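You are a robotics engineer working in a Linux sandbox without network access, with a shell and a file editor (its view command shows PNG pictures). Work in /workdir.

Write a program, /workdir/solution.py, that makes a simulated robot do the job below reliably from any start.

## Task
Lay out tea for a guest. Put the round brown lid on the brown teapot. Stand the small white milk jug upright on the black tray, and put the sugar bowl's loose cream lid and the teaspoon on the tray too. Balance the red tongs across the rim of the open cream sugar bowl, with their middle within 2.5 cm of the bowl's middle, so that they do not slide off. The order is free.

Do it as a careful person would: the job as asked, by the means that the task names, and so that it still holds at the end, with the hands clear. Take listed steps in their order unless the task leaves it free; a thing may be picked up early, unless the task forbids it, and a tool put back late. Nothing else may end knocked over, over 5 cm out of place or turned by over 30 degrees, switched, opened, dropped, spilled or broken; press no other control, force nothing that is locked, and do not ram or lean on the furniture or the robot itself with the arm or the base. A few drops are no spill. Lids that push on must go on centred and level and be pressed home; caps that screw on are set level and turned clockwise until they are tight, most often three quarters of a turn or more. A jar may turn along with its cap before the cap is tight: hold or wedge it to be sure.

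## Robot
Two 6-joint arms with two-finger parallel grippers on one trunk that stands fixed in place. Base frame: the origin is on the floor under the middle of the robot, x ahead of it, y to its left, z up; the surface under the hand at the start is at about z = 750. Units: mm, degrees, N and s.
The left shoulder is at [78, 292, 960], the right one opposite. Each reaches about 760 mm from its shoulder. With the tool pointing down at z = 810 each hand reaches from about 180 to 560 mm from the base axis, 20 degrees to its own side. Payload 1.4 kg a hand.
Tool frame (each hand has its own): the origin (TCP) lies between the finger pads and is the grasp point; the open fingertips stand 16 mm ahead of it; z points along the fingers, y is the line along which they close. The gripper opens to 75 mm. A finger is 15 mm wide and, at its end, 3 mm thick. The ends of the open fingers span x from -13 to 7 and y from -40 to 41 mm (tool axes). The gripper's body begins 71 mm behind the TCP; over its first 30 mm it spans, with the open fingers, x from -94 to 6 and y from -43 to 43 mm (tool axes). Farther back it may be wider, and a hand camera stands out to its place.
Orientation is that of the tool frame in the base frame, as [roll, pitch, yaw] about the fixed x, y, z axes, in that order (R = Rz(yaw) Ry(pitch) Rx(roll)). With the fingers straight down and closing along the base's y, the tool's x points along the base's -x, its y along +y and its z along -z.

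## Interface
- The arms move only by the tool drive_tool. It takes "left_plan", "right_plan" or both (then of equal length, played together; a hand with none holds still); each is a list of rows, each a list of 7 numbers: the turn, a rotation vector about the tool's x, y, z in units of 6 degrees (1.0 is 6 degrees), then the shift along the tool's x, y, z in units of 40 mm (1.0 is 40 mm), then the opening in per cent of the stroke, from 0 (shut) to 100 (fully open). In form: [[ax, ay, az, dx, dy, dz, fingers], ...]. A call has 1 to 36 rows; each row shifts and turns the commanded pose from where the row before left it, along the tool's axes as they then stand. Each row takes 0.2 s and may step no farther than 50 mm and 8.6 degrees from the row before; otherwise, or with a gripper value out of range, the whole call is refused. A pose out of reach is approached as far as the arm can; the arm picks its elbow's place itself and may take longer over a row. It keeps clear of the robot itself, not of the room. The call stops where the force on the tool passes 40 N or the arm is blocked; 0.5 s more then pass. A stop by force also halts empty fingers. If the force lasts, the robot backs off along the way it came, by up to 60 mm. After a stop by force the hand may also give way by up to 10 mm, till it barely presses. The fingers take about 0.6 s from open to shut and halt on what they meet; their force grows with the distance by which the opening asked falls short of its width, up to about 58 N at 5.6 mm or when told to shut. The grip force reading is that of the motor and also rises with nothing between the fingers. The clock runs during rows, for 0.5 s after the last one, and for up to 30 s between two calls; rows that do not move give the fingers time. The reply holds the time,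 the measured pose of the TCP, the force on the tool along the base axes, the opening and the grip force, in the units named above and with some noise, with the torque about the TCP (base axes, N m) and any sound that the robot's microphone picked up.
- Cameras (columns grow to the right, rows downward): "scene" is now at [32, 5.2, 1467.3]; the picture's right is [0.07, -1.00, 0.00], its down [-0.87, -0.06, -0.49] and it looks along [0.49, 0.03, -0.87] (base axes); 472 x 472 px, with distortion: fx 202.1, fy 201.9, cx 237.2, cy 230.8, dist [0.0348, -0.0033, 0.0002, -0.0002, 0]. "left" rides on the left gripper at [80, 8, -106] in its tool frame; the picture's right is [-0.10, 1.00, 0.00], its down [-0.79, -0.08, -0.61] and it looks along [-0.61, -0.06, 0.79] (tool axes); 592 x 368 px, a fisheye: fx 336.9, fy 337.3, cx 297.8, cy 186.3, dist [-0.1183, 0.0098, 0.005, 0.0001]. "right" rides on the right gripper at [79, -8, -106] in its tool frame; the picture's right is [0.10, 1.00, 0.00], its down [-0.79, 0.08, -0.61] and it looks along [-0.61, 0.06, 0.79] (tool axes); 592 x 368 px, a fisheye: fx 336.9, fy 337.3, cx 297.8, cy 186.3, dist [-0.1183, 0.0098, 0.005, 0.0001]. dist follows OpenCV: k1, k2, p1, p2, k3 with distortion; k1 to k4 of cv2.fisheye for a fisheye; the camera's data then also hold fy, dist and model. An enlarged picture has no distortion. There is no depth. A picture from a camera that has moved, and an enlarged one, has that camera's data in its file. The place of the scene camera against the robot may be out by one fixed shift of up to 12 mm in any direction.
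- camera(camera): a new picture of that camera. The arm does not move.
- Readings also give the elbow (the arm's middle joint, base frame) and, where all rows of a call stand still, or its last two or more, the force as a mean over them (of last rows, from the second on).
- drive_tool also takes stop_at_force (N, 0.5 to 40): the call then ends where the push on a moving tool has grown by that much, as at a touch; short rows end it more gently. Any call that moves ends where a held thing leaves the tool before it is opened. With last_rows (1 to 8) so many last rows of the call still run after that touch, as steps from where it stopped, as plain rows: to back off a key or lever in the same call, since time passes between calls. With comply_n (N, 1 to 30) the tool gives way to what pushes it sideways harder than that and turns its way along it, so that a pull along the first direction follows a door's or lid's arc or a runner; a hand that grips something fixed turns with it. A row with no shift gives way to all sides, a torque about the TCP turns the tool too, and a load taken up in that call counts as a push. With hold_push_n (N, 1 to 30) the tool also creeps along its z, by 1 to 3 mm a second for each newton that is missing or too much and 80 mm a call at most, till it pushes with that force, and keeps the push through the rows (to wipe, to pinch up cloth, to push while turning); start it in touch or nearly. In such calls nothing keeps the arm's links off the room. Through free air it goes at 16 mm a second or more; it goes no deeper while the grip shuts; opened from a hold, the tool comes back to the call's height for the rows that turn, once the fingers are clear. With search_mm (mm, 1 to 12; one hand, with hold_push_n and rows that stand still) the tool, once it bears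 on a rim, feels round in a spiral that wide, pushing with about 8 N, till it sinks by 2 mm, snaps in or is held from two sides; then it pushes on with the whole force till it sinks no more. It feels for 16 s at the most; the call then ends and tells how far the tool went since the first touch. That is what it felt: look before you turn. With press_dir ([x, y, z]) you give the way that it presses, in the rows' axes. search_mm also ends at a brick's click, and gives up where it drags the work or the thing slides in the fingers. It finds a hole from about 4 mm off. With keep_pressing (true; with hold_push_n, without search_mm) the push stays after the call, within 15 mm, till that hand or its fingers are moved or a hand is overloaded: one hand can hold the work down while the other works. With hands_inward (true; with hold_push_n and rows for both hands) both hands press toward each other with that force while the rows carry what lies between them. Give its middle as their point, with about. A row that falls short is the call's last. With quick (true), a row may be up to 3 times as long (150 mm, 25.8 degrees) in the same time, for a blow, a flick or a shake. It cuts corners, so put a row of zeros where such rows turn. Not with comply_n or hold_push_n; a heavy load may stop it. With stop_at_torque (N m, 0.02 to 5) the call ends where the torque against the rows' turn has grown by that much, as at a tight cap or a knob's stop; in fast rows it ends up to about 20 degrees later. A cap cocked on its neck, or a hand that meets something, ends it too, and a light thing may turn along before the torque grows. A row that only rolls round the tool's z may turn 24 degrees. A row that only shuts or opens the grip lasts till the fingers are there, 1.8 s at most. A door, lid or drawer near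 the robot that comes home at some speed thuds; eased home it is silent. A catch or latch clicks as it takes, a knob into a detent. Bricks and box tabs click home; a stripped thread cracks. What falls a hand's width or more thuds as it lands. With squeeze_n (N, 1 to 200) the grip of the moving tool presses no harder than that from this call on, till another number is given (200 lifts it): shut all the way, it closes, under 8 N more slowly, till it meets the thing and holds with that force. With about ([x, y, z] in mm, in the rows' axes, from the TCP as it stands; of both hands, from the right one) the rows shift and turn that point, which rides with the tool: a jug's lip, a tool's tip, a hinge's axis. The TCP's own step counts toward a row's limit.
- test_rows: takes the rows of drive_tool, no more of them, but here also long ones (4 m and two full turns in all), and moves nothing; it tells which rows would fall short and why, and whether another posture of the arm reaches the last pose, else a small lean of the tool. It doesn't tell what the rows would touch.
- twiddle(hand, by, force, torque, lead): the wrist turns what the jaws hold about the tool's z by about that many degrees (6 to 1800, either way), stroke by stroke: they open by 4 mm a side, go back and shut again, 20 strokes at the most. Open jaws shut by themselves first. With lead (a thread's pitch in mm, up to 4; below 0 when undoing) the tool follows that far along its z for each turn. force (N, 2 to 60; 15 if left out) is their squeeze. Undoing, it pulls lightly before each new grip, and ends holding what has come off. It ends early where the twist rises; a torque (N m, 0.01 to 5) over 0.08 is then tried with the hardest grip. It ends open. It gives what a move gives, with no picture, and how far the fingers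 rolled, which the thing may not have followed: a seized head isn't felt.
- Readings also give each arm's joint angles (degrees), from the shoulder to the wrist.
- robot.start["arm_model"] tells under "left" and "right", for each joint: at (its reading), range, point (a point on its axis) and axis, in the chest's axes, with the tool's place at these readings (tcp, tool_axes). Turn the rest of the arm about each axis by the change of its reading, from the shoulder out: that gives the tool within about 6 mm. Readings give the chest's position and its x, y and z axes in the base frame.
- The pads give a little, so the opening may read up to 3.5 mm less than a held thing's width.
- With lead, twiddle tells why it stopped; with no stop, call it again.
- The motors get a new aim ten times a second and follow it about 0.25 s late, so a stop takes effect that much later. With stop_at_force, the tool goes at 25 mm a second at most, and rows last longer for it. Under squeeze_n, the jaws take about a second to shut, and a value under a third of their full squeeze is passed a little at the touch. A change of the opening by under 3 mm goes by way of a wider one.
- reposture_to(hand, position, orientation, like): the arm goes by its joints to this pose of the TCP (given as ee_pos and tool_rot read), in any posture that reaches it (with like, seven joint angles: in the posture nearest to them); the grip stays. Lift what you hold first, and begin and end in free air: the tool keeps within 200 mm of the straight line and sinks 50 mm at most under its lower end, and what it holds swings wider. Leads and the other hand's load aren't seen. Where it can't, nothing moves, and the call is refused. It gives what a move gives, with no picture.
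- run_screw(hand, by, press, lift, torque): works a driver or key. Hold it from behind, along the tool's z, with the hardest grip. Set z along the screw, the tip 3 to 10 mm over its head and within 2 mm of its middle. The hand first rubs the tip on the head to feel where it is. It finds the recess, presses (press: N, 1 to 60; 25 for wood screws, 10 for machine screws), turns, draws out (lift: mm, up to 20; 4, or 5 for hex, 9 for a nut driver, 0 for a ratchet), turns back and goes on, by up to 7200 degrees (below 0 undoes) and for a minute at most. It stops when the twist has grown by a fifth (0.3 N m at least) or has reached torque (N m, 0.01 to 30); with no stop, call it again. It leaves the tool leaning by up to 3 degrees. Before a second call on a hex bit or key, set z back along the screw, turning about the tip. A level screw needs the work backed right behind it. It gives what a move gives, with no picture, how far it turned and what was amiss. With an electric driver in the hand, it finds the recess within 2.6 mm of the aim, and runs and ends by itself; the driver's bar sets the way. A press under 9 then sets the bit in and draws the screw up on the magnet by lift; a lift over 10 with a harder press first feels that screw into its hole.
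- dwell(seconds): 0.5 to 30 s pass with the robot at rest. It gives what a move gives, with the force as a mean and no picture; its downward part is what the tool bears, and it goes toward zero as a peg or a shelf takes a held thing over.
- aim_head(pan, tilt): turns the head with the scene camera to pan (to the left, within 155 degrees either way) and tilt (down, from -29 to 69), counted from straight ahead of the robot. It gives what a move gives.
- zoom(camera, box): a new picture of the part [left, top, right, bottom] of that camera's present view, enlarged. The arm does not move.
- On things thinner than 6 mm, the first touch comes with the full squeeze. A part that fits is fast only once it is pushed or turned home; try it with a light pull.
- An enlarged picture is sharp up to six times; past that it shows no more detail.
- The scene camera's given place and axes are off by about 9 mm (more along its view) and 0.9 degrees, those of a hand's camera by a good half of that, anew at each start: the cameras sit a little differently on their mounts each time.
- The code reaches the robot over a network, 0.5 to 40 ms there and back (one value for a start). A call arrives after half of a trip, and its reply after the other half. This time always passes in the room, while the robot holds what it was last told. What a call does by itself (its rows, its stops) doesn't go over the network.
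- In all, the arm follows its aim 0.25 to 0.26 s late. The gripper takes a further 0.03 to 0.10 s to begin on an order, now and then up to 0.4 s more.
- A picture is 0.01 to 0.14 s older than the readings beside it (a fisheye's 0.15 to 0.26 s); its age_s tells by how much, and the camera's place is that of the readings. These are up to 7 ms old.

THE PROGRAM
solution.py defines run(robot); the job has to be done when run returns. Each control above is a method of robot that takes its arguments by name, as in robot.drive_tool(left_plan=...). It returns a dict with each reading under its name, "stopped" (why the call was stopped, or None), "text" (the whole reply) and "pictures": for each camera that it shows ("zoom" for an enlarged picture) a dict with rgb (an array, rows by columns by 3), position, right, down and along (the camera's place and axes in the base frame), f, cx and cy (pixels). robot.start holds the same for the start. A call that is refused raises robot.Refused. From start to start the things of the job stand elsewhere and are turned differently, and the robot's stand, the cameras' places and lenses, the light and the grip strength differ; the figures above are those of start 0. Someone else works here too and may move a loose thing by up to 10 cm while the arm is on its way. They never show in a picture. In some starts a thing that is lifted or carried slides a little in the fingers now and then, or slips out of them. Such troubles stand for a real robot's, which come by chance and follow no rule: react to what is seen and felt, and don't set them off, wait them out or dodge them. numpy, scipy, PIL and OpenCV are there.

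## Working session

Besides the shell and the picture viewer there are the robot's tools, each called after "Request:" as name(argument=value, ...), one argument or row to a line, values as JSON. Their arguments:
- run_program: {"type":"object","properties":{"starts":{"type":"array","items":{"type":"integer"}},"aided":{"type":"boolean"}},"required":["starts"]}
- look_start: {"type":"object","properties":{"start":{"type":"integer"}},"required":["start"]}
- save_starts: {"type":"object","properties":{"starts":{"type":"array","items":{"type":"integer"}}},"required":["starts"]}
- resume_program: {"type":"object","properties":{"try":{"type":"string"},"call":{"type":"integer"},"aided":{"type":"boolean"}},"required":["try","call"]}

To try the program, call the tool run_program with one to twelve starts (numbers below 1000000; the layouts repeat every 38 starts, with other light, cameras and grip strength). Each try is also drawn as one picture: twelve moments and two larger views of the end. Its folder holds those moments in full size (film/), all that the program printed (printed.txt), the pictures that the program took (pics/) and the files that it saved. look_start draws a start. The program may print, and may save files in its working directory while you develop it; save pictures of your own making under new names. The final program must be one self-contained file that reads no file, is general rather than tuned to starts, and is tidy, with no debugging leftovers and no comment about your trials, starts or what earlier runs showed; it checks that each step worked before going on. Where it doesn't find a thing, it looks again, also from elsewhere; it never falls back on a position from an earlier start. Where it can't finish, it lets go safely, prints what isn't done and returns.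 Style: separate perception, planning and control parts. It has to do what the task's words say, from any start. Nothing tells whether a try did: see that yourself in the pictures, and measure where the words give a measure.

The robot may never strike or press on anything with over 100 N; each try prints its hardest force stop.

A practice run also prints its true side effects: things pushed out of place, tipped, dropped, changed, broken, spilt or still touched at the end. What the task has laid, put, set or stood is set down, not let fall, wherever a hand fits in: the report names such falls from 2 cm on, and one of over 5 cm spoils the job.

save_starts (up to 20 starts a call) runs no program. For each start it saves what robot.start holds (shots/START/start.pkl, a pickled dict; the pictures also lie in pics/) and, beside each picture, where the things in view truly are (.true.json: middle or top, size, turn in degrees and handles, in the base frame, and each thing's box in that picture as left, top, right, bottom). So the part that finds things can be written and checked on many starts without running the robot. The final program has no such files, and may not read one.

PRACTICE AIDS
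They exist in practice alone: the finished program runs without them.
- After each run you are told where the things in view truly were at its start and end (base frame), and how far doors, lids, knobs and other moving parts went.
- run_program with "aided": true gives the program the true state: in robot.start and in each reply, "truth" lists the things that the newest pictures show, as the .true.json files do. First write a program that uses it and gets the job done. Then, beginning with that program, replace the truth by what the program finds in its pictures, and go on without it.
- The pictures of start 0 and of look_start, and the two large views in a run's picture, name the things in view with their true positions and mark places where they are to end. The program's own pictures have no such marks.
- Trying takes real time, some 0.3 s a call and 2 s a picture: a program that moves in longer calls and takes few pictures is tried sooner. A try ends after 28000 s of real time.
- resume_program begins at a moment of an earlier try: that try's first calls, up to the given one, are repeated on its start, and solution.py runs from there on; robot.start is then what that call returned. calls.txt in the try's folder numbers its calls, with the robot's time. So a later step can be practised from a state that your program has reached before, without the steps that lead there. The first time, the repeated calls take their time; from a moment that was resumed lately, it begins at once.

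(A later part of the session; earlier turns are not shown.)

```bash
cd /workdir && cat parts/a_head.py parts/a_kin.py parts/b_view.py parts/c_rims.py
```

```text
"""Lay out tea for a guest with a two-armed robot.

The file has five parts: geometry, perception, calibration, planning and control; the job itself
comes last. Lengths are in mm and angles in degrees, in the robot's base frame unless stated.
"""
import copy
from contextlib import suppress
from dataclasses import dataclass, field, replace

import cv2
import numpy as np
from scipy.interpolate import CubicSpline
from scipy.spatial.transform import Rotation

# ======================================================================================
# Geometry
# ======================================================================================

HANDS = ('left', 'right')
DESK = 750.0
UP = np.array([0.0, 0.0, 1.0])


def vec(*values):
    return np.array(values, float)


def turn(rotvec):
    """Rotation matrix of a rotation vector in degrees."""
    return cv2.Rodrigues(np.radians(np.asarray(rotvec, float)))[0]


def rotvec_of(matrix):
    return np.degrees(Rotation.from_matrix(matrix).as_rotvec())


def yawed(angle):
    return turn([0.0, 0.0, angle])


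def heading(angle):
    """Level unit vector(s) at the given yaw."""
    a = np.radians(angle)
    return np.stack([np.cos(a), np.sin(a), 0 * a], -1)


def bearing(v):
    return np.degrees(np.arctan2(v[..., 1], v[..., 0]))


def wrap(angle):
    return (angle + 180.0) % 360.0 - 180.0


def level(v):
    return np.asarray(v, float) * [1.0, 1.0, 0.0]


def span(v):
    """Level length of vector(s)."""
    return np.hypot(v[..., 0], v[..., 1])


def pointing(yaw, pitch):
    """Tool axes with the fingers `pitch` off straight down towards `yaw`, closing level."""
    yaw, pitch = np.broadcast_arrays(np.radians(yaw), np.radians(pitch))
    cy, sy, cp, sp = np.cos(yaw), np.sin(yaw), np.cos(pitch), np.sin(pitch)
    return np.stack([np.stack([-cp * cy, -cp * sy, -sp], -1),
                     np.stack([-sy, cy, 0 * cy], -1),
                     np.stack([sp * cy, sp * sy, -cp], -1)], -1)


@dataclass
class Pose:
    """A place `p` and axes `R` (as columns)."""
    p: np.ndarray
    R: np.ndarray

    def __matmul__(self, other):
        return Pose(self.p + self.R @ other.p, self.R @ other.R)

    def inverse(self):
        return Pose(-self.R.T @ self.p, self.R.T)

    def apply(self, points):
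        return np.asarray(points) @ self.R.T + self.p

    def local(self, points):
        return (np.asarray(points) - self.p) @ self.R

    def shifted(self, by):
        return Pose(self.p + by, self.R)

    def toward(self, other, share):
        return Pose(self.p + share * (other.p - self.p), turn(share * rotvec_of(other.R @ self.R.T)) @ self.R)


# ---- The arms: joints are base, shoulder, elbow, wrist pitch, wrist side and roll ----

SHOULDERS = {'left': vec(60, 300, 960), 'right': vec(60, -300, 960)}
SHOULDER_OUT, UPPER_ARM, FOREARM, WRIST_LINK = 20.0, 264.0, vec(245, 60), 74.0
WRIST_TO_TCP = vec(44, 0, 166.3)


def joints_for(hand, p, R):
    """Joint angles for TCP places and axes (any number), and by how many mm the arm could stretch further."""
    wrist = p - R @ WRIST_TO_TCP - SHOULDERS[hand]
    base = bearing(wrist)
    out, z = heading(base), R[..., 2]
    pitch = np.arctan2((z * out).sum(-1), -z[..., 2])
    side = np.arcsin(np.clip((z * heading(base + 90)).sum(-1), -1, 1))
    ahead = np.cos(pitch)[..., None] * out + np.sin(pitch)[..., None] * UP
    roll = np.arctan2(-(R[..., 1] * ahead).sum(-1), -(R[..., 0] * ahead).sum(-1))
    r, h = span(wrist) - SHOULDER_OUT - WRIST_LINK * np.sin(pitch), wrist[..., 2] + WRIST_LINK * np.cos(pitch)
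    a, b, d = UPPER_ARM, np.hypot(*FOREARM), np.hypot(r, h)
    bend = np.arccos(np.clip((d * d - a * a - b * b) / (2 * a * b), -1, 1))
    shoulder = np.arctan2(r, h) - np.arctan2(b * np.sin(bend), a + b * np.cos(bend))
    elbow = bend + np.arctan2(FOREARM[1], FOREARM[0])
    angles = [np.radians(base), shoulder, elbow, np.pi - pitch - shoulder - elbow, side, roll]
    return np.degrees(np.stack(angles, -1)), a + b - d


def pose_at(hand, joints):
    """The TCP's pose at the given joint angles."""
    base, shoulder, elbow, wrist, side, roll = joints
    slants = np.radians(np.cumsum([90, shoulder - 90, elbow, -90, 90 + wrist]))
    lengths = vec(SHOULDER_OUT, UPPER_ARM, *FOREARM, WRIST_LINK)
    R = pointing(base, 180 - shoulder - elbow - wrist) @ turn([-side, 0, 0]) @ turn([0, 0, -roll])
    return Pose(SHOULDERS[hand] + lengths @ np.sin(slants) * heading(base) + lengths @ np.cos(slants) * UP
                + R @ WRIST_TO_TCP, R)


# ======================================================================================
# Perception
# ======================================================================================

class View:
    """A picture with its camera: projects points, casts rays and holds derived images."""

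    def __init__(self, picture):
        self.rgb = np.asarray(picture['rgb'], np.float32)
        u, _, v = np.linalg.svd(np.c_[picture['right'], picture['down'], picture['along']])
        self.pose = Pose(vec(*picture['position']), u @ v)
        self.focal = vec(picture['f'], picture.get('fy', picture['f']))
        self.centre = vec(picture['cx'], picture['cy'])
        self.dist = picture.get('dist')
        self.fisheye = picture.get('model') == 'fisheye'
        self.valid = np.ones(self.rgb.shape[:2], bool)
        self.layers = {}

    def seen_from(self, pose):
        """The same picture, taken to be seen from another camera pose."""
        other = copy.copy(self)
        other.pose = pose
        return other

    def project(self, points):
        q = self.pose.local(points)
        x, y, z, k = q[..., 0], q[..., 1], q[..., 2], self.dist
        if self.fisheye:
            r = np.hypot(x, y)
            t = np.minimum(np.arctan2(r, z), 1.6)
            scale = t * (1 + k[0] * t**2 + k[1] * t**4 + k[2] * t**6 + k[3] * t**8) / np.maximum(r, 1e-9)
            u, v = x * scale, y * scale
        else:
            u, v = x / np.maximum(z, 1.0), y / np.maximum(z, 1.0)
            if k is not None:
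                r2 = np.minimum(u * u + v * v, 5.0)
                scale = 1 + k[0] * r2 + k[1] * r2**2 + k[4] * r2**3
                u, v = (u * scale + 2 * k[2] * u * v + k[3] * (r2 + 2 * u * u),
                        v * scale + k[2] * (r2 + 2 * v * v) + 2 * k[3] * u * v)
        return np.stack([u, v], -1) * self.focal + self.centre

    def rays(self, pixels):
        n, k = (np.atleast_2d(pixels) - self.centre) / self.focal, self.dist
        if self.fisheye:
            r = np.linalg.norm(n, axis=1)
            t = r.copy()
            for _ in range(20):
                t = r / (1 + k[0] * t**2 + k[1] * t**4 + k[2] * t**6 + k[3] * t**8)
            d = np.c_[n * (np.sin(t) / np.maximum(r, 1e-9))[:, None], np.cos(t)]
        else:
            if k is not None:
                n = cv2.undistortPoints(n[:, None], np.eye(3), np.array(k))[:, 0]
            d = np.c_[n, np.ones(len(n))]
        return d / np.linalg.norm(d, axis=1)[:, None] @ self.pose.R.T

    def at_height(self, pixels, z):
        d = self.rays(pixels)
        return self.pose.p + d * ((z - self.pose.p[2]) / d[:, 2])[:, None]

    def shows(self, pixels, border=1):
        height, width = self.valid.shape
        u, v = pixels[..., 0], pixels[..., 1]
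        inside = (u >= border) & (u <= width - 1 - border) & (v >= border) & (v <= height - 1 - border)
        return inside & self.valid[np.clip(v, 0, height - 1).astype(int), np.clip(u, 0, width - 1).astype(int)]

    def layer(self, name):
        """One colour feature as an image, on a log scale on which the desk is about zero."""
        if name not in self.layers:
            self.layers[name] = np.ascontiguousarray(LAYERS[name](self), np.float32)
        return self.layers[name]

    def values(self, name, points):
        """A layer's values at 3D points; NaN where they are out of view."""
        pixels = self.project(points)
        return np.where(self.shows(pixels), sample(self.layer(name), pixels), np.nan)

    def without(self, layer):
        """The same view with the places where a layer is high marked as not valid."""
        other = copy.copy(self)
        other.valid = self.valid & (cv2.dilate(self.layer(layer), np.ones((7, 7))) < 0.5)
        return other


def sample(image, pixels):
    grid = np.clip(pixels, -9, 9999).astype(np.float32).reshape(-1, pixels.shape[-2], 2)
    found = cv2.remap(image, grid[..., 0], grid[..., 1], cv2.INTER_LINEAR, borderMode=cv2.BORDER_REPLICATE)
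    return found.reshape(pixels.shape[:-1] + image.shape[2:])


def blur(image, sigma):
    return cv2.GaussianBlur(image, (0, 0), sigma)


def log_colour(view):
    """Log colour relative to the desk, which is the commonest of the brighter colours."""
    pixels = view.rgb[view.valid][::7]
    desk = np.median(pixels[pixels.sum(1) >= np.percentile(pixels.sum(1), 45)], 0)
    return np.log((blur(view.rgb, 0.8) / desk + 0.07) / 1.07)


def glints(view):
    """Where a small highlight on something dark is near."""
    light, patch = view.layer('light'), cv2.getStructuringElement(cv2.MORPH_ELLIPSE, (13, 13))
    ground = cv2.morphologyEx(light, cv2.MORPH_OPEN, patch)
    return cv2.dilate(ramp(light - ground, 0.4, 0.9) * ramp(light, -0.6, -0.1) * ramp(ground, -0.4, -0.7), patch)


def edge_directions(view, faint):
    """Edges as (cos, sin) of twice their normal's angle, at most of unit length; `faint` ones get half that."""
    dy, dx = np.gradient(view.layer('colour'), axis=(0, 1))
    dx, dy = (np.dstack([d / 1.7, 1.15 * (d - d.mean(2, keepdims=True))]) for d in (dx, dy))
    xx, yy, xy = (blur((a * b).sum(2), 1.0) for a, b in ((dx, dx), (dy, dy), (dx, dy)))
    return np.dstack([xx - yy, 2 * xy]) / (xx + yy + faint**2)[..., None] * view.valid[..., None]


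LAYERS = {
    'colour': log_colour,
    'light': lambda v: np.log(np.exp(v.layer('colour')).mean(2)),
    'dark': lambda v: -v.layer('light'),
    'red': lambda v: v.layer('colour')[..., 0] - v.layer('colour')[..., 1],
    'blue': lambda v: v.layer('colour')[..., 2] - v.layer('colour')[..., 0],
    'brown': lambda v: ramp(v.layer('red'), 0.15, 0.3) * ramp(v.layer('blue'), -0.25, -0.45),
    'scarlet': lambda v: ramp(v.layer('red'), 0.6, 1.1),
    'black': lambda v: ramp(v.layer('light'), -0.8, -1.4),
    'china': lambda v: ramp(v.layer('blue'), 0.03, 0.15) + 0.5 * ramp(v.layer('light'), 0.0, 0.3),
    'edges': lambda v: edge_directions(v, 0.02),
    'bold edges': lambda v: edge_directions(v, 0.08),
    'glint': glints,
}


def ramp(x, zero, one):
    return np.clip((x - zero) / (one - zero), 0.0, 1.0)


def plan_view(views, eye, x_range, y_range, step=1.0, z=DESK):
    """Redraw views that share one eye as if it looked straight down; a pixel is `step` mm at height z."""
    xs, ys = np.arange(x_range[1], x_range[0], -step), np.arange(y_range[1], y_range[0], -step)
    grid = np.stack(np.broadcast_arrays(xs[:, None], ys[None, :], z), -1)
    total, weight = np.zeros(grid.shape, np.float32), np.zeros(grid.shape[:2], np.float32)
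    for view in views:
        pixels = view.project(grid)
        size = vec(*view.rgb.shape[1::-1])
        inward = np.minimum(pixels, size - pixels).min(-1)
        w = view.shows(pixels) * np.clip(inward / 20, 0.01, 1) * (view.focal[0] / 200) ** 4
        total += w[..., None] * sample(view.rgb, pixels)
        weight += w
    plan = View(dict(rgb=total / np.maximum(weight, 1e-9)[..., None], position=eye,
                     right=[0, -1, 0], down=[-1, 0, 0], along=[0, 0, -1], f=(eye[2] - z) / step,
                     cx=(ys[0] - eye[1]) / step, cy=(xs[0] - eye[0]) / step))
    plan.valid = weight > 0
    return plan


def match_exposure(tile, overview):
    """Scale an enlarged picture's colours to those of the whole picture."""
    height, width = tile.rgb.shape[:2]
    pixels = np.stack(np.meshgrid(np.arange(4.0, width, 8), np.arange(4.0, height, 8)), -1)
    there = overview.project(tile.pose.p + 1000 * tile.rays(pixels.reshape(-1, 2))).reshape(pixels.shape)
    own = sample(blur(tile.rgb, 3), pixels).reshape(-1, 3)
    other = sample(overview.rgb, there).reshape(-1, 3)
    good = (np.minimum(own, other).min(1) > 25) & (np.maximum(own, other).max(1) < 240)
    if good.sum() > 50:
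        tile.rgb = tile.rgb * np.median(other[good] / own[good], 0)


# ---- Round things are found and measured by their outlines ----

TEAPOT, POT_LID, JUG, BOWL_LID, BOWL, TONGS, SPOON, TRAY = (
    'teapot', 'teapot lid', 'milk jug', 'sugar bowl lid', 'sugar bowl', 'tongs', 'teaspoon', 'tray')


@dataclass(frozen=True)
class Ring:
    """The outer (side 1) or inner (side -1) outline of a ring-shaped bead; `layer` is higher inside it."""
    radius: float
    tube: float
    height: float
    side: int = 1
    layer: str = 'light'


RIMS = {
    POT_LID: (Ring(33.9, 2.5, 7.8, 1, 'red'),),
    BOWL_LID: (Ring(36.8, 2.3, 7.9),),
    TEAPOT: (Ring(33.7, 1.4, 89.3, -1, 'dark'),),
    BOWL: (Ring(37.2, 1.7, 63.3, -1, 'dark'), Ring(37.0, 1.7, 63.3)),
    JUG: (Ring(29.8, 1.4, 98.6, -1, 'dark'), Ring(29.3, 1.4, 98.6)),
}
KNOBS = {POT_LID: (Ring(3.3, 6.0, 34.0),), BOWL_LID: (Ring(3.8, 5.7, 30.3),)}
# Heights and radii of each round thing's flank.
FLANKS = {
    POT_LID: ((10.5, 13, 16, 18.5, 20), (34.6, 29.7, 23.4, 15, 7)),
    BOWL_LID: ((10, 12, 14, 16, 17), (38, 32, 24, 15, 7)),
    TEAPOT: ((5, 15, 27, 39, 51, 63, 73, 81, 85), (41.9, 48.3, 55.1, 58.3, 58.3, 55.4, 52, 47.3, 42.5)),
    BOWL: ((8, 18, 28, 38, 48, 59), (35, 41.2, 44.4, 43.9, 41.4, 39.3)),
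    JUG: ((8, 20, 32, 44, 56, 68, 80, 94), (31.5, 35, 37.5, 36.8, 34.2, 31.3, 29.6, 30)),
}
ROUND = heading(np.arange(0.0, 360.0, 5.0))


def unit(v):
    return v / (np.linalg.norm(v, axis=-1, keepdims=True) + 1e-9)


def ring_contour(ring, eye):
    """Where sight lines from an eye graze a ring, and the normals there; all in the thing's frame."""
    around = ROUND if ring.radius > 10 else ROUND[::3]
    circle = ring.radius * around + ring.height * UP
    sight = circle - eye
    normals = unit(np.abs(sight[:, 2:]) * around - np.sign(sight[:, 2:]) * (sight * around).sum(1, keepdims=True) * UP)
    return circle + ring.side * ring.tube * normals, normals


def flank_contour(flank, eye):
    profile = CubicSpline(*flank)
    z = np.linspace(flank[0][0], flank[0][-1], 26)
    radius, slope = profile(z), profile(z, 1)
    cosine = (radius - slope * (z - eye[2])) / span(eye)
    grazed = np.tile(np.abs(cosine) < 1, 2)
    angle = np.degrees(np.arccos(np.clip(cosine, -1, 1)))
    around = heading(bearing(eye) + np.r_[angle, -angle])[grazed]
    z, radius, slope = (np.tile(a, 2)[grazed, None] for a in (z, radius, slope))
    return radius * around + z * UP, unit(around - slope * UP)


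def hidden_by(name, pose, eye, points, margin):
    """Which points a round thing's body, grown by `margin`, hides from an eye."""
    (heights, radii), rim = FLANKS[name], RIMS[name][0]
    if name in KNOBS:
        heights, radii = (0, 6, 6.5, *heights, 40), (32, 32, rim.radius + rim.tube, *radii, 7)
    probes = pose.local(points + np.arange(2, 130, 1.5)[:, None, None] * unit(eye - points))
    outside = np.maximum(np.maximum(heights[0] - probes[..., 2], probes[..., 2] - heights[-1]),
                         span(probes) - np.interp(probes[..., 2], heights, radii))
    return outside.min(0) < margin


def contours(view, name, pose, close, before=()):
    """A round thing's outlines as (layer, points, normals) in its own frame.

    From afar these are its rims. From close by they are all its outlines that neither the thing itself nor the
    (name, pose) pairs in `before` hide, and they may be lighter or darker than their background.
    """
    eye = pose.local(view.pose.p)
    if not close:
        return [(ring.layer, *ring_contour(ring, eye)) for ring in RIMS[name]]
    parts = [ring_contour(ring, eye) for ring in RIMS[name] + KNOBS.get(name, ())] + [flank_contour(FLANKS[name], eye)]
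    points, normals = map(np.concatenate, zip(*parts))
    hidden = hidden_by(name, pose, view.pose.p, pose.apply(points), -1.0)
    for other in before:
        hidden |= hidden_by(*other, view.pose.p, pose.apply(points), 1.5)
    return [('colour', points[~hidden], normals[~hidden])]


def drawn(view, pose, points, normals):
    """The pixels of contour points and their normals in the picture."""
    pixels = view.project(pose.apply(points))
    return pixels, unit(view.project(pose.apply(points + 0.1 * normals)) - pixels)


def outline(view, ring, pose):
    return drawn(view, pose, *ring_contour(ring, pose.local(view.pose.p)))


def trace(view, layer, pixels, normals, reach):
    """The offsets along their normals of the steps in the picture near some pixels; NaN where there is none."""
    steps = np.arange(-reach - 1, reach + 1.01, 0.5)
    probes = pixels[:, None] + steps[None, :, None] * normals[:, None]
    along = normals[:, None, ::-1] * [1, -1]
    sideways = (-1.5, 0, 1.5) if layer == 'colour' else (0,)
    profile = np.mean([sample(view.layer(layer), probes + side * along) for side in sideways], 0)
    fall = profile[:, :-2] - profile[:, 2:]
    if layer == 'colour':
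        fall = np.sqrt((fall**2).mean(-1) + 4 * fall.var(-1))
    best = np.argmax(fall * np.exp(-0.5 * (steps[1:-1] / reach) ** 2), 1)
    rows, inner = np.arange(len(fall)), np.clip(best, 1, fall.shape[1] - 2)
    before, peak, after = fall[rows, inner - 1], fall[rows, inner], fall[rows, inner + 1]
    fine = np.clip(0.5 * (before - after) / np.minimum(before - 2 * peak + after, -1e-6), -1, 1)
    good = view.shows(probes).all(1) & (best == inner) & (peak > 0.015)
    return np.where(good, steps[1:-1][inner] + 0.5 * fine, np.nan)


@dataclass
class Sighting:
    """A round thing as measured in one view, and the share of its outlines that the picture bears out."""
    pose: Pose
    support: float


def fit_round(view, name, guess, rise=0.0, lean=0.0, close=False, before=()):
    """Fit a round thing's pose to its outlines; `rise` (mm) and `lean` (degrees) say how far those may differ."""
    pivot = RIMS[name][0].height * UP
    spread = vec(20.0, 20.0, max(rise, 0.01), max(lean, 0.01), max(lean, 0.01))

    def posed(x):
        x = x * spread
        R = guess.R @ turn([x[3], x[4], 0.0])
        return Pose(guess.apply(pivot + x[:3]) - R @ pivot, R)

    def gaps(x):
        return ((view.project(posed(x).apply(points)) - found) * across).sum(1)

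    x = np.zeros(5)
    for reach in (5, 3, 2):
        traced = []
        for layer, points, normals in contours(view, name, posed(x), close, before):
            pixels, across = drawn(view, posed(x), points, normals)
            traced.append((points, across, pixels + trace(view, layer, pixels, across, reach)[:, None] * across))
        points, across, found = map(np.concatenate, zip(*traced))
        count, good = len(points), np.isfinite(found[:, 0])
        points, across, found = points[good], across[good], found[good]
        for _ in range(4):
            miss = gaps(x)
            slope = np.stack([gaps(x + 0.01 * e) - miss for e in np.eye(5)], 1) / 0.01
            weight = 2 / (1 + (miss / (0.3 * reach)) ** 2)
            x -= np.linalg.solve(slope.T * weight @ slope + np.eye(5), slope.T @ (weight * miss) + x)
    return Sighting(posed(x), (np.abs(gaps(x)) < 0.9).sum() / count)


def edge_weights(view, pose, points, normals):
    """What an image of edge directions holds where its edges run along an outline."""
    x, y = drawn(view, pose, points, normals)[1].T
    return np.c_[x * x - y * y, 2 * x * y]


def weighted_mean(view, image, points, weights):
    """The mean of an image times weights over points (..., n, 3); it counts for less where few are in view."""
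    pixels = view.project(points)
    shown = view.shows(pixels)
    values = (sample(image, pixels).reshape(*shown.shape, -1) * weights).sum(-1)
    return (values * shown).sum(-1) / np.maximum(shown.sum(-1), 0.6 * len(weights))


def agreement(view, name, pose, before=(), shifts=np.zeros((1, 3)), spread=0.5):
    """How well a close view's edges run along a round thing's outlines, up to 1, for each shift of the thing."""
    _, points, normals = contours(view, name, pose, True, before)[0]
    return weighted_mean(view, blur(view.layer('edges'), spread), pose.apply(points) + shifts[:, None],
                         edge_weights(view, pose, points, normals))


def sight_close(view, name, guess, reach, rise=4.0, lean=0.5, before=()):
    """The best sighting of a round thing within `reach` mm of a guess in a hand view."""
    steps = np.arange(-reach, reach + 0.1, 2.0)
    shifts = block(steps, steps, np.arange(-1.5 * rise, 1.5 * rise + 0.1, 2))
    votes = agreement(view, name, guess, before, shifts, 2.0) - 0.016 * (shifts[:, 2] / max(rise, 1)) ** 2
    found = []
    for _ in range(3):
        shift = shifts[votes.argmax()]
        votes[np.linalg.norm(shifts - shift, axis=1) < 7] = -1
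        pose = fit_round(view, name, guess.shifted(shift), rise, lean, True, before).pose
        found.append(Sighting(pose, agreement(view, name, pose, before)[0]))
    return max(found, key=lambda seen: seen.support)


def slopes(view, layer):
    """Directions in which a layer falls, as two images of at most unit length."""
    key = 'slopes ' + layer
    if key not in view.layers:
        dy, dx = np.gradient(blur(view.layer(layer), 1.2))
        length = np.hypot(dx, dy) + 0.012
        view.layers[key] = np.stack([-dx, -dy]) / length * view.valid
    return view.layers[key]


def rim_votes(view, name, pose, reach=None):
    """How well the rim fits, from -1 to 1, when shifted by whole pixels; the middle is the unshifted rim.

    With no `reach` the result is as large as the picture and holds the fit of a rim centred on each pixel.
    """
    votes = 0.0
    for ring in RIMS[name]:
        pixels, normals = outline(view, ring, pose)
        middle = np.round(view.project(pose.apply(ring.height * UP))).astype(int)
        offsets = np.clip(np.round(pixels).astype(int) - middle, -300, 300)
        half = np.abs(offsets).max()
        for image, weights in zip(slopes(view, ring.layer), normals.T):
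            kernel = np.zeros((2 * half + 1,) * 2, np.float32)
            np.add.at(kernel, (offsets[:, 1] + half, offsets[:, 0] + half), weights / len(ROUND) / len(RIMS[name]))
            if reach is None:
                votes = votes + cv2.filter2D(image, -1, kernel, borderType=cv2.BORDER_CONSTANT)
            else:
                size = 2 * (reach + half) + 1
                shift = np.float32([[1, 0, reach + half - middle[0]], [0, 1, reach + half - middle[1]]])
                votes = votes + cv2.matchTemplate(cv2.warpAffine(image, shift, (size, size)), kernel, cv2.TM_CCORR)
    return votes


def peaks(image, count, apart):
    """The pixels of the highest values, at least `apart` pixels from each other."""
    image, found = image.copy(), []
    for _ in range(count):
        pixel = cv2.minMaxLoc(image)[3]
        found.append(vec(*pixel))
        cv2.circle(image, pixel, apart, -9.0, -1)
    return found


def standing(x, y, z=DESK, yaw=0.0):
    return Pose(vec(x, y, z), yawed(yaw))


def rim_centre(name, pose):
    return pose.apply(RIMS[name][0].height * UP)


def disc_colour(view, pose, height, inner, outer):
    """Median light, red and blue over a ring-shaped patch of a thing."""
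    points = pose.apply(np.linspace(inner, outer, 6)[:, None, None] * ROUND[::2] + height * UP)
    return vec(*[np.nanmedian(np.r_[view.values(name, points).ravel(), 0]) for name in ('light', 'red', 'blue')])


# Lowest and highest light, red and blue inside each rim.
RIM_COLOURS = {
    POT_LID: ((-1.25, 0.23, -1.0), (-0.3, 0.5, -0.45)),
    BOWL_LID: ((0.05, -0.15, 0.02), (0.8, 0.03, 0.25)),
    TEAPOT: ((-3.0, 0.1, -1.2), (-1.6, 0.9, -0.1)),
    BOWL: ((-1.1, -0.12, -0.2), (0.0, 0.08, 0.3)),
    JUG: ((-1.2, -0.12, 0.04), (-0.1, 0.04, 0.35)),
}


def has_colour(view, name, pose, height):
    lowest, highest = RIM_COLOURS[name]
    colour = disc_colour(view, pose, height, 8, RIMS[name][0].radius - 7)
    return np.all(colour > lowest) and np.all(colour < highest)


def find_round(plan, name, others=()):
    """The likeliest pose of a round thing anywhere on the desk in a plan view, but not at one of `others`; or None."""
    height = RIMS[name][0].height
    votes = rim_votes(plan, name, standing(*plan.pose.p[:2]))
    best, best_score = None, 0.38
    for pixel in peaks(votes, 12, 20):
        pose = standing(*plan.at_height(pixel, DESK + height)[0, :2])
        if has_colour(plan, name, pose, height) and all(span(pose.p - other.p) > 45 for other in others):
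            pose = fit_round(plan, name, pose).pose
            score = agreement(plan, name, pose, spread=1.0)[0]
            if score > best_score:
                best, best_score = standing(*pose.p[:2]), score
    return best
```

```bash
cd /workdir && cat parts/d_stencil.py parts/e_hand.py parts/e_scene.py parts/f_calib.py
```

```text
# ---- Other things are found by stencils: points that lie on them and points that lie beside them ----

def line(a, b, count):
    return np.linspace(vec(*a), vec(*b), count)


def oval(x, along, across, z, count):
    return vec(x, 0, z) + heading(np.arange(count) * 360.0 / count) * [along, across, 0]


def both_sides(points):
    return np.r_[points, points * [1, -1, 1]]


def sides(weight, points):
    """An outline along a line of points and its mirror image."""
    return weight, both_sides(points), both_sides(unit(np.cross(UP, np.gradient(points, axis=0))))


def frame(half_x, half_y, z):
    side = np.r_[line((-half_x, half_y, z), (half_x, half_y, z), 24), line((half_x, 0, z), (half_x, half_y, z), 8),
                 line((-half_x, 0, z), (-half_x, half_y, z), 8)]
    return both_sides(side)


@dataclass(frozen=True, eq=False)
class Stencil:
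    """Groups of (layer, weight, points) and outlines as (weight, points, normals), in the thing's frame."""
    groups: tuple
    outlines: tuple = ()

    def terms(self, view, pose):
        """(layer, points, weights) for a thing at a pose; its score is the sum of their weighted means."""
        return ([(layer, pose.apply(points), np.full((len(points), 1), weight)) for layer, weight, points in self.groups]
                + [('bold edges', pose.apply(points), weight * edge_weights(view, pose, points, normals))
                   for weight, points, normals in self.outlines])

    def score(self, view, places, yaws):
        """Scores for every place (n, 3) and yaw (m,), as an (m, n) array."""
        middle = places.mean(0)
        return np.stack([sum(weighted_mean(view, view.layer(layer), points + (places - middle)[:, None], weights)
                             for layer, points, weights in self.terms(view, standing(*middle, yaw))) for yaw in yaws])

    def refine(self, view, guess, reach, swing, rounds=3):
        """The best pose and its score within `reach` mm and `swing` degrees of a guess."""
        place, yaw, score = guess.p, bearing(guess.R[:, 0]), 0.0
        for _ in range(rounds):
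            steps = np.linspace(-reach, reach, 2 * int(np.clip(reach / 2, 3, 12)) + 1)
            places = place + np.stack(np.meshgrid(steps, steps, [0.0]), -1).reshape(-1, 3)
            yaws = yaw + np.linspace(-swing, swing, 2 * int(np.clip(swing / 2.5, 2, 8)) + 1)
            scores = self.score(view, places, yaws)
            i, j = np.unravel_index(scores.argmax(), scores.shape)
            place, yaw, score = places[j], yaws[i], scores[i, j]
            reach, swing = steps[1] - steps[0], yaws[1] - yaws[0]
        return standing(*place, yaw), score

    def search(self, plan, z, yaws, shrink=2, count=3):
        """The best few (pose, score) anywhere in a plan view, best first."""
        middle = vec(*plan.pose.p[:2], z)
        half, images, maps = 250 // shrink if shrink > 2 else 120 // shrink, {}, []
        for layer in {term[0] for term in self.terms(plan, standing(*middle))}:
            image = np.atleast_3d(plan.layer(layer)) * plan.valid[..., None]
            images[layer] = [blur(channel, 0.8 * shrink)[::shrink, ::shrink].copy() for channel in cv2.split(image)]
        for yaw in yaws:
            kernels = {layer: np.zeros((2 * half + 1, 2 * half + 1, len(images[layer])), np.float32) for layer in images}
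            for layer, points, weights in self.terms(plan, standing(*middle, yaw)):
                offsets = np.round((plan.project(points) - plan.project(middle)) / shrink).astype(int) + half
                np.add.at(kernels[layer], (offsets[:, 1], offsets[:, 0]), weights / len(points))
            maps.append(sum(cv2.filter2D(image, -1, kernel, borderType=cv2.BORDER_CONSTANT)
                            for layer in images for image, kernel in zip(images[layer], cv2.split(kernels[layer]))))
        found = []
        for pixel in peaks(np.max(maps, 0), count, 14 // shrink + 5):
            yaw = yaws[np.argmax([m[int(pixel[1]), int(pixel[0])] for m in maps])]
            found.append(self.refine(plan, standing(*plan.at_height(pixel * shrink, z)[0], yaw), 14, 5))
        return sorted(found, key=lambda item: -item[1])


TRAY_HALF = vec(161, 112)
TRAY_FLOOR = DESK + 5
TONGS_RED = np.r_[both_sides(np.r_[line((-62, 7, 17), (18, 16, 17), 20), line((56, 21, 17), (78, 22, 17), 8)]),
                  line((-88, 0, 17), (-68, 0, 17), 6)]
SPOON_HANDLE = np.r_[line((-66, 4.8, 3), (-40, 4, 5), 7), line((-36, 3.9, 5), (18, 2.2, 10), 12)]
SPOON_BOWL = oval(46, 23, 14, 11, 28)[1:13]
STENCILS = {
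    TONGS: Stencil((('scarlet', 1.0, TONGS_RED),
                    ('scarlet', -0.5, np.r_[both_sides(np.r_[line((-62, 19, 17), (18, 28, 17), 10),
                                                             line((30, 18, 17), (42, 19, 17), 4),
                                                             line((92, 16, 17), (92, 28, 17), 3)]),
                                            line((0, 0, 17), (80, 0, 17), 10), line((-102, -4, 17), (-102, 4, 17), 3)]))),
    SPOON: Stencil((('glint', 0.2, oval(46, 5, 3, 5, 6)), ('scarlet', -1.5, oval(46, 12, 7, 5, 12))),
                   (sides(0.5, SPOON_HANDLE), sides(0.5, SPOON_BOWL), sides(-0.2, line((-96, 4, 2), (-78, 4, 2), 5)))),
    TRAY: Stencil((('black', 0.5, frame(*TRAY_HALF - 4, 14)), ('black', 0.5, frame(*TRAY_HALF - 14, 10)),
                   ('black', -0.4, frame(*TRAY_HALF + 5, 14)), ('black', -0.3, frame(*TRAY_HALF + 16, 10)))),
}
POT_HANDLE = np.array([(64, 0, 82), (78, 0, 83), (91, 0, 77), (99, 0, 64), (99, 0, 50), (90, 0, 37), (76, 0, 29)], float)
POT_SPOUT = line((-66, 0, 44), (-103, 0, 89), 7)
JUG_HANDLE = np.array([(38, 0, 84), (48, 0, 86), (58, 0, 83), (67, 0, 74), (71, 0, 62), (68, 0, 50), (58, 0, 39)], float)
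JUG_SPOUT = both_sides(line((-37.5, 1, 98.5), (-32, 8.5, 98.5), 5))


def yaw_of_teapot(plan, place):
    yaws = np.arange(0.0, 360.0, 3.0)
    stencil = Stencil((('brown', 1.0, POT_HANDLE), ('brown', 1.0, POT_SPOUT),
                       ('brown', -0.4, both_sides(np.r_[POT_HANDLE[2:5], POT_SPOUT[3:]] + [0, 20, 0]))))
    return yaws[stencil.score(plan, place[None], yaws).argmax()]


def yaw_of_jug(plan, place):
    yaws = np.arange(0.0, 360.0, 3.0)
    stencil = Stencil((('china', 0.2, JUG_HANDLE), ('china', -0.15, both_sides(JUG_HANDLE + [0, 13, 0])),
                       ('light', 1.0, JUG_SPOUT), ('light', -1.0, line((-29, -5, 98.5), (-29, 5, 98.5), 5))))
    return yaws[stencil.score(plan, place[None], yaws).argmax()]


# ---- The gripper in its own camera ----

FULL_GAP = 75.0
FINGER_APEXES = np.array([(5.7, -39.3, 16.0), (5.7, 39.3, 16.0)])
# Sections of a finger: z, least and greatest x, and thickness.
FINGER = np.array([(16, -6, 6.5, 3), (0, -21, 6.5, 7.5), (-20, -40, 6.5, 13), (-40, -68, 6.5, 19), (-62, -94, 7, 26)], float)


def finger_points(gap, sign):
    """Points along the edges of one finger, in tool axes."""
    z = np.r_[16:-63:-6.0]
    low, high, thick = (np.interp(-z, -FINGER[:, 0], FINGER[:, i]) for i in (1, 2, 3))
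    return np.concatenate([np.c_[x, sign * (gap / 2 + y + 0 * z), z] for x in (low, high) for y in (0, thick)])


def hide_gripper(view, mount, gap):
    """Mark the fingers, the gripper's body and the lens's dark corners as not valid in a hand view."""
    own = view.seen_from(mount)
    height, width = view.valid.shape
    mask = np.zeros((height, width), np.uint8)
    body = np.concatenate([line((x, -70, -62), (x, 70, -62), 9) for x in (7, -94)])
    for part in (finger_points(gap, -1), finger_points(gap, 1), body):
        cv2.fillConvexPoly(mask, cv2.convexHull(np.round(own.project(part)).astype(np.int32)), 1)
    u, v = np.meshgrid(np.arange(width), np.arange(height))
    view.valid = (cv2.dilate(mask, np.ones((7, 7))) == 0) & (np.hypot(u - view.centre[0], v - view.centre[1]) < 315)


def find_mount(views, mount):
    """The camera's place in tool axes, from where the open fingertips show in several of its pictures."""
    brightest = np.max([view.rgb.mean(2) for view in views], 0)
    own = views[0].seen_from(mount)
    across, offsets = [], []
    for apex in FINGER_APEXES:
        corner = own.project(apex) - 36
        grid = corner + np.stack(np.meshgrid(np.arange(0, 72, 0.25), np.arange(0, 84, 0.25)), -1)
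        patch = sample(brightest, grid)
        dark = patch < (np.percentile(patch, 4) + np.percentile(patch, 70)) / 2
        labels = cv2.connectedComponents(dark.astype(np.uint8))[1]
        finger = labels == np.argmax(np.bincount(labels[-1][dark[-1]], minlength=2))
        top = np.argmax(finger.any(1))
        ray = own.rays(vec(grid[top:top + 4][finger[top:top + 4]][:, 0].mean(), grid[top, 0, 1]))[0]
        across.append(np.eye(3) - np.outer(ray, ray))
        offsets.append(across[-1] @ apex)
    place = np.linalg.lstsq(np.concatenate(across), np.concatenate(offsets), rcond=None)[0]
    miss = np.linalg.norm(np.concatenate(across) @ place - np.concatenate(offsets))
    return Pose(place, mount.R) if miss < 2.0 and np.linalg.norm(place - mount.p) < 16 else None


# ---- The whole desk ----

POT_LID_SEAT = 84.0
TONGS_SEAT = 59.0
# The middle of the tongs in their own frame, and the height at which each flat thing shows best.
TONGS_MIDDLE = vec(-3, 4, 0)
SEEN_AT = {JUG: 98.6, BOWL_LID: 8.0, POT_LID: 8.0, SPOON: 8.0, TONGS: 17.0}


def on_tray(tray, points, margin=0.0):
    return bool(np.all(np.abs(tray.local(points)[..., :2]) < TRAY_HALF - 4 - margin))


def at_level(view, name, pose, z):
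    """The pose of a thing seen at `pose` if it truly stands at height z."""
    x, y, _ = view.at_height(view.project(pose.apply(SEEN_AT[name] * UP)), z + SEEN_AT[name])[0]
    return Pose(vec(x, y, z), pose.R)


def lid_on(teapot):
    return standing(*teapot.apply(POT_LID_SEAT * UP))


def still_at(plan, name, guess, reach=12, before=()):
    """The pose of a round thing that a plan view shows near a guess, or None."""
    seen = guess and sight_close(plan, name, guess, reach, 0.0, 0.0, before)
    return standing(*seen.pose.p) if seen and seen.support > 0.55 else None


def find_teapot(plan, known):
    """The teapot's pose and whether its lid is on it; the pose is None if it isn't found."""
    if pose := find_round(plan, TEAPOT):
        return pose, False
    blobs = [standing(*plan.at_height(pixel, DESK + 55)[0, :2]) for pixel in peaks(blur(plan.layer('brown'), 25), 2, 90)]
    for guess in [known] * bool(known) + blobs:
        pose = still_at(plan, TEAPOT, guess, 20, [(POT_LID, lid_on(guess))])
        if pose and has_colour(plan, POT_LID, lid_on(pose), 8):
            return pose, True
    return None, False


def desk_outline(plan):
    """The convex outline, in pixels, of the largest desk-coloured patch of a plan view."""
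    plain = plan.valid & (plan.layer('light') > -0.45) & (np.abs(plan.layer('red')) < 0.12) & (np.abs(plan.layer('blue')) < 0.2)
    patches = cv2.findContours(cv2.erode(plain.astype(np.uint8), np.ones((7, 7))), cv2.RETR_EXTERNAL, cv2.CHAIN_APPROX_SIMPLE)[0]
    return cv2.convexHull(max(patches, key=cv2.contourArea, default=np.zeros((1, 1, 2), np.int32)))


def find_spoon(plan, things, known, doubts, least):
    """The likeliest spoon that scores at least `least`, or None.

    It lies on the desk or the tray, clear of the other things, with like ground on both sides. The place
    where it last was speaks for it; the places in `doubts`, which a close look has shown empty, against it.
    """
    others, desk, best = obstacles(things, TRAY), desk_outline(plan), None
    found = STENCILS[SPOON].search(plan, DESK, np.arange(0, 360, 5.0), count=10)
    if known:
        found.append(STENCILS[SPOON].refine(plan, at_level(plan, SPOON, known, DESK), 20, 12))
    for pose, score in found:
        ground = [np.nan_to_num(plan.values('light', pose.apply(line((-60, y, 0), (10, y, 0), 15)))) for y in (-10, 10)]
        score -= 0.3 * min(abs(np.median(ground[0] - ground[1])), 1)
        score += 0.15 * bool(known and span(pose.p - known.p) < 25)
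        score -= 0.2 * sum(span(pose.p - place) < 25 for place in doubts)
        lies = (cv2.pointPolygonTest(desk, plan.project(pose.p).tolist(), True) > 8
                or (TRAY in things and on_tray(things[TRAY], pose.p)))
        if score > least and lies and clearance(pose.apply(line((-60, 0, 0), (60, 0, 0), 13)), others) > -2:
            best, least = pose, score
    dbg('  spoon', least)
    return best


def find_tongs(plan, things):
    pose, score = STENCILS[TONGS].search(plan, DESK, np.arange(0, 360, 7.5))[0]
    if score < 0.35:
        return None
    raised = at_level(plan, TONGS, pose, DESK + TONGS_SEAT)
    if BOWL in things and span(raised.p - things[BOWL].p) < 55:
        pose, score = STENCILS[TONGS].refine(plan, raised, 12, 5)
    dbg('  tongs', score)
    return pose


def read_desk(plan, known, doubts, least):
    """The poses of all things of the job that a plan view shows; `known` tells where they last were."""
    things, plain = {}, plan.without('scarlet')
    tray, score = STENCILS[TRAY].search(plan, DESK, np.arange(0, 180, 4.0), shrink=4)[0]
    if score > 0.55:
        things[TRAY] = tray
    for name in (BOWL, JUG, BOWL_LID):
        others = [pose for other, pose in things.items() if pose and other != TRAY]
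        things[name] = still_at(plain, name, known.get(name)) or find_round(plain, name, others)
    things[TEAPOT], covered = find_teapot(plan, known.get(TEAPOT))
    things[POT_LID] = lid_on(things[TEAPOT]) if covered else find_round(plan, POT_LID)
    things = {name: pose for name, pose in things.items() if pose}
    for name, yaw_of in ((TEAPOT, yaw_of_teapot), (JUG, yaw_of_jug)):
        if name in things:
            things[name] = standing(*things[name].p, yaw_of(plan, things[name].p))
    if tongs := find_tongs(plan, things):
        things[TONGS] = tongs
    if spoon := find_spoon(plan, things, known.get(SPOON), doubts, least):
        things[SPOON] = spoon
    for name in SEEN_AT.keys() & things.keys():
        if TRAY in things and things[name].p[2] < TRAY_FLOOR and on_tray(tray, things[name].p):
            things[name] = at_level(plan, name, things[name], TRAY_FLOOR)
    return things


def bare_places(plan):
    """Places on the near part of the desk round which a plan view shows nothing but the desk."""
    places = block(np.arange(300, 541, 30), np.arange(-150, 301, 30), [DESK])
    patch = np.r_[25 * ROUND[::6], 50 * ROUND[::3], 75 * ROUND[::2]] + places[:, None]
    odd = sum(np.abs(plan.values(layer, patch)) > limit for layer, limit in (('light', 0.6), ('red', 0.12), ('blue', 0.2)))
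    return places[(odd > 0).mean(1) < 0.05]


# ---- Close looks ----

def sight_perched(view, teapot):
    """The lid as it lies on the teapot: seated, or else tipped into the opening on one side."""
    seat = lid_on(teapot)
    guesses = [seat] + [Pose(seat.p + 4 * UP, turn(16 * axis)) for axis in ROUND[::9]]
    return max((sight_close(view, POT_LID, guess, 12, 4.0, 4.0) for guess in guesses), key=lambda seen: seen.support)


def locate(view, name, things, reach, before=()):
    """The pose of a thing within about `reach` mm of its known place in a hand view, or None."""
    guess = things[name]
    if support_of(name, guess.p[2]) == TEAPOT:
        seen = sight_perched(view, things[TEAPOT])
        return seen.pose if seen.support > 0.45 else None
    if name in RIMS:
        seen = sight_close(view.without('scarlet'), name, guess, reach, 4.0, 0.5, before)
        pose = guess.shifted(rim_centre(name, seen.pose) - rim_centre(name, guess))
        dbg('  locate', name, seen.support, pose.p - guess.p, seen.pose.R[:2, 2])
        return pose if seen.support > 0.45 else None
    x, y, z = guess.p
    plan = plan_view([view], view.pose.p, (x - 130, x + 130), (y - 130, y + 130), z=z + SEEN_AT[name])
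    plan.valid = cv2.erode(plan.valid.astype(np.uint8), np.ones((5, 5))) > 0
    pose, score = STENCILS[name].refine(plan, guess, reach, reach / 7)
    dbg('  locate', name, score, pose.p - guess.p, wrap(bearing(pose.R[:, 0]) - bearing(guess.R[:, 0])))
    return pose if score > (0.4 if name == SPOON else 0.3) else None


def lid_is_seated(view, teapot):
    """Whether a hand view shows the lid level and in the middle of the teapot."""
    lid = sight_perched(view, teapot)
    pot = sight_close(view, TEAPOT, teapot, 10, 3.0, 0.5, [(POT_LID, lid.pose)])
    off = rim_centre(POT_LID, lid.pose) - rim_centre(POT_LID, lid_on(pot.pose))
    tilt = np.degrees(np.arccos(lid.pose.R[2, 2]))
    dbg('  check lid', lid.support, tilt, pot.support, off)
    return bool(lid.support > 0.45 and tilt < 5 and span(off) < 7 and off[2] < 4)


def dark_around(view, place, before):
    """Whether a hand view shows the black tray round a place, as far as the things in `before` leave it in sight."""
    points = place + np.concatenate([radius * ROUND[::3] for radius in (15, 30, 42)])
    for other in before:
        points = points[~hidden_by(*other, view.pose.p, points, 4.0)]
    pixels = view.project(points)
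    brightness = blur(view.rgb.mean(2), 2)
    seen = sample(brightness, pixels)[view.shows(pixels)] if len(points) else []
    dbg('  tray', len(seen), np.percentile(seen, [20, 50, 80]) if len(seen) else '', np.percentile(brightness[view.valid], [50, 90, 98]))
    return len(seen) < 8 or np.mean(seen < 0.35 * np.percentile(brightness[view.valid], 98)) > 0.6


# ======================================================================================
# Calibration
# ======================================================================================

# An arm's errors: six joint zeros, sag at shoulder, elbow and wrist, and the camera's turn on its mount.
ARM_MEAN = vec(0, 0, 0, 0, 0, 0, 0.25, 0.1, 0.5, -0.25, -0.3, 0)
ARM_SPREAD = vec(0.9, 1.1, 1.5, 2.2, 1.3, 3.2, 0.2, 0.2, 0.35, 0.5, 0.4, 0.3)
HEAD_SPREAD = vec(12, 12, 15, 1, 1, 1)
PLAY = 0.25


@dataclass
class ArmModel:
    """Maps the motors' reading of a hand's pose to where the hand truly is, and back."""
    hand: str
    mount: Pose = None
    errors: np.ndarray = field(default_factory=ARM_MEAN.copy)

    def true(self, reading):
        joints = joints_for(self.hand, reading.p, reading.R)[0]
        levers = np.sin(np.radians(np.cumsum(joints[1:4]))) * [UPPER_ARM, FOREARM[0], 150]
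        sag = self.errors[6:9] * np.cumsum(levers[::-1])[::-1] / [400, 300, 100]
        return pose_at(self.hand, joints + self.errors[:6] + np.r_[0, sag, 0, 0])

    def reading_for(self, true):
        reading = true
        for _ in range(5):
            reached = self.true(reading)
            reading = Pose(reading.p + true.p - reached.p, true.R @ reached.R.T @ reading.R)
        return reading

    def camera(self, reading):
        tips, R = FINGER_APEXES.mean(0), turn(self.errors[9:])
        return self.true(reading) @ Pose(tips - R @ tips, R) @ self.mount


@dataclass
class Look:
    """A hand camera's picture with the hand's reading."""
    hand: str
    reading: Pose
    view: View


def corrected(pose, errors):
    return Pose(pose.p + errors[:3], turn(errors[3:]) @ pose.R)


def rough_turn(looks, arm, things):
    """The turn of a hand camera, in its own axes, that brings most expected rims onto rims in its pictures."""
    reach, steps = 90, np.arange(-11, 11.1, 0.7)
    turns = np.stack(np.meshgrid(steps, steps, np.arange(-8, 8.1, 2)), -1).reshape(-1, 3)
    matrices = Rotation.from_rotvec(turns, degrees=True).as_matrix()
    score = -0.002 * (turns**2).sum(1)
    for look in looks:
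        view = look.view.seen_from(arm.camera(look.reading))
        for name, pose in things.items():
            centre = rim_centre(name, pose)
            if np.abs(view.project(centre) - view.centre).max() < 330 and np.linalg.norm(centre - view.pose.p) < 560:
                votes = cv2.dilate(np.maximum(rim_votes(view, name, pose, reach) - 0.3, 0), np.ones((15, 15)))
                shifts = view.project(view.pose.apply(view.pose.local(centre) @ matrices)) - view.project(centre)
                score = score + sample(np.pad(blur(votes, 3), 1), shifts + reach + 1)
    return turns[score.argmax()]


def sight_near(view, name, guess, reach, rise=20.0, lean=0.0):
    """Find a round thing within `reach` pixels of where it is expected; None if it isn't in view."""
    centre = rim_centre(name, guess)
    if view.shows(outline(view, RIMS[name][0], guess)[0]).mean() < 0.3:
        return None
    shift = peaks(rim_votes(view, name, guess, reach), 1, 1)[0] - reach
    there = view.pose.p + view.rays(view.project(centre) + shift)[0] * np.linalg.norm(centre - view.pose.p)
    return fit_round(view, name, guess.shifted(there - centre), rise, lean)


def miss_in_sigmas(expected, measured, focal):
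    """Differences between two points in a camera's axes, scaled by how well a rim's centre is measured."""
    distance = np.linalg.norm(measured)
    along = (expected - measured) @ measured / distance
    return np.r_[(expected - measured - along * measured / distance) * focal / distance / 0.7, along / distance / 0.015]


class Calibration:
    """Corrects the head camera and both arms, so that all cameras agree on where the round things stand."""

    def __init__(self, plan, names):
        self.head = np.zeros(6)
        self.arms = {hand: ArmModel(hand) for hand in HANDS}
        self.plan_pose = plan.pose
        self.landmarks = {name: plan.pose.local(rim_centre(name, pose)) for name, pose in names.items()}
        self.matches = []

    def things(self, head):
        camera, found = corrected(self.plan_pose, head), {}
        for name, seen in self.landmarks.items():
            ray = camera.R @ seen
            x, y, _ = camera.p + ray * (DESK + RIMS[name][0].height - camera.p[2]) / ray[2]
            found[name] = standing(x, y)
        return found

    def match(self, looks, turns, reach):
        self.matches = []
        for index, look in enumerate(looks):
            camera = self.arms[look.hand].camera(look.reading)
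            view = look.view.seen_from(Pose(camera.p, camera.R @ turn(turns[look.hand])))
            for name, pose in self.things(self.head).items():
                near = np.linalg.norm(pose.p - camera.p) < 600
                seen = near and sight_near(view, name, pose, reach, lean=0.5 if reach < 15 else 4.0)
                if seen and seen.support > 0.5:
                    self.matches.append((index, name, view.pose.local(rim_centre(name, seen.pose))))

    def adjust(self, looks):
        """Least squares over all errors; each look may also have a little play of its own."""
        def unpack(x):
            arms = {hand: replace(self.arms[hand], errors=ARM_MEAN + ARM_SPREAD * part)
                    for hand, part in zip(HANDS, np.split(x[6:6 + 2 * len(ARM_MEAN)], 2))}
            return x[:6] * HEAD_SPREAD, arms, x[6 + 2 * len(ARM_MEAN):].reshape(-1, 3) * PLAY

        def misses(x):
            head, arms, play = unpack(x)
            things = self.things(head)
            cameras = [corrected(arms[look.hand].camera(look.reading), np.r_[0, 0, 0, own])
                       for look, own in zip(looks, play)]
            return np.array([miss_in_sigmas(cameras[i].local(rim_centre(name, things[name])), seen,
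                                            looks[i].view.focal[0]) for i, name, seen in self.matches]).reshape(-1, 4)

        x = np.zeros(6 + 2 * len(ARM_MEAN) + 3 * len(looks))
        for tolerance in (1000, 30, 10, 4, 3, 3):
            miss = misses(x)
            slope = np.stack([(misses(x + 0.01 * e) - miss).ravel() / 0.01 for e in np.eye(len(x))], 1)
            weight = np.repeat(1 / (1 + (miss**2).sum(1) / tolerance**2), 4)
            x -= np.linalg.solve(slope.T * weight @ slope + np.eye(len(x)), slope.T @ (weight * miss.ravel()) + x)
        self.head, self.arms, _ = unpack(x)
        return np.linalg.norm(misses(x), axis=1)

    def solve(self, looks):
        """Returns, for each hand, how many rims in its looks agree with the result."""
        turns = {hand: rough_turn([look for look in looks if look.hand == hand], arm, self.things(self.head))
                 for hand, arm in self.arms.items()}
        for reach in (22, 12, 5):
            self.match(looks, turns, reach)
            misses = self.adjust(looks)
            turns = dict.fromkeys(HANDS, np.zeros(3))
        agreed = [looks[match[0]].hand for match, miss in zip(self.matches, misses) if miss < 4]
        return {hand: agreed.count(hand) for hand in HANDS}
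```

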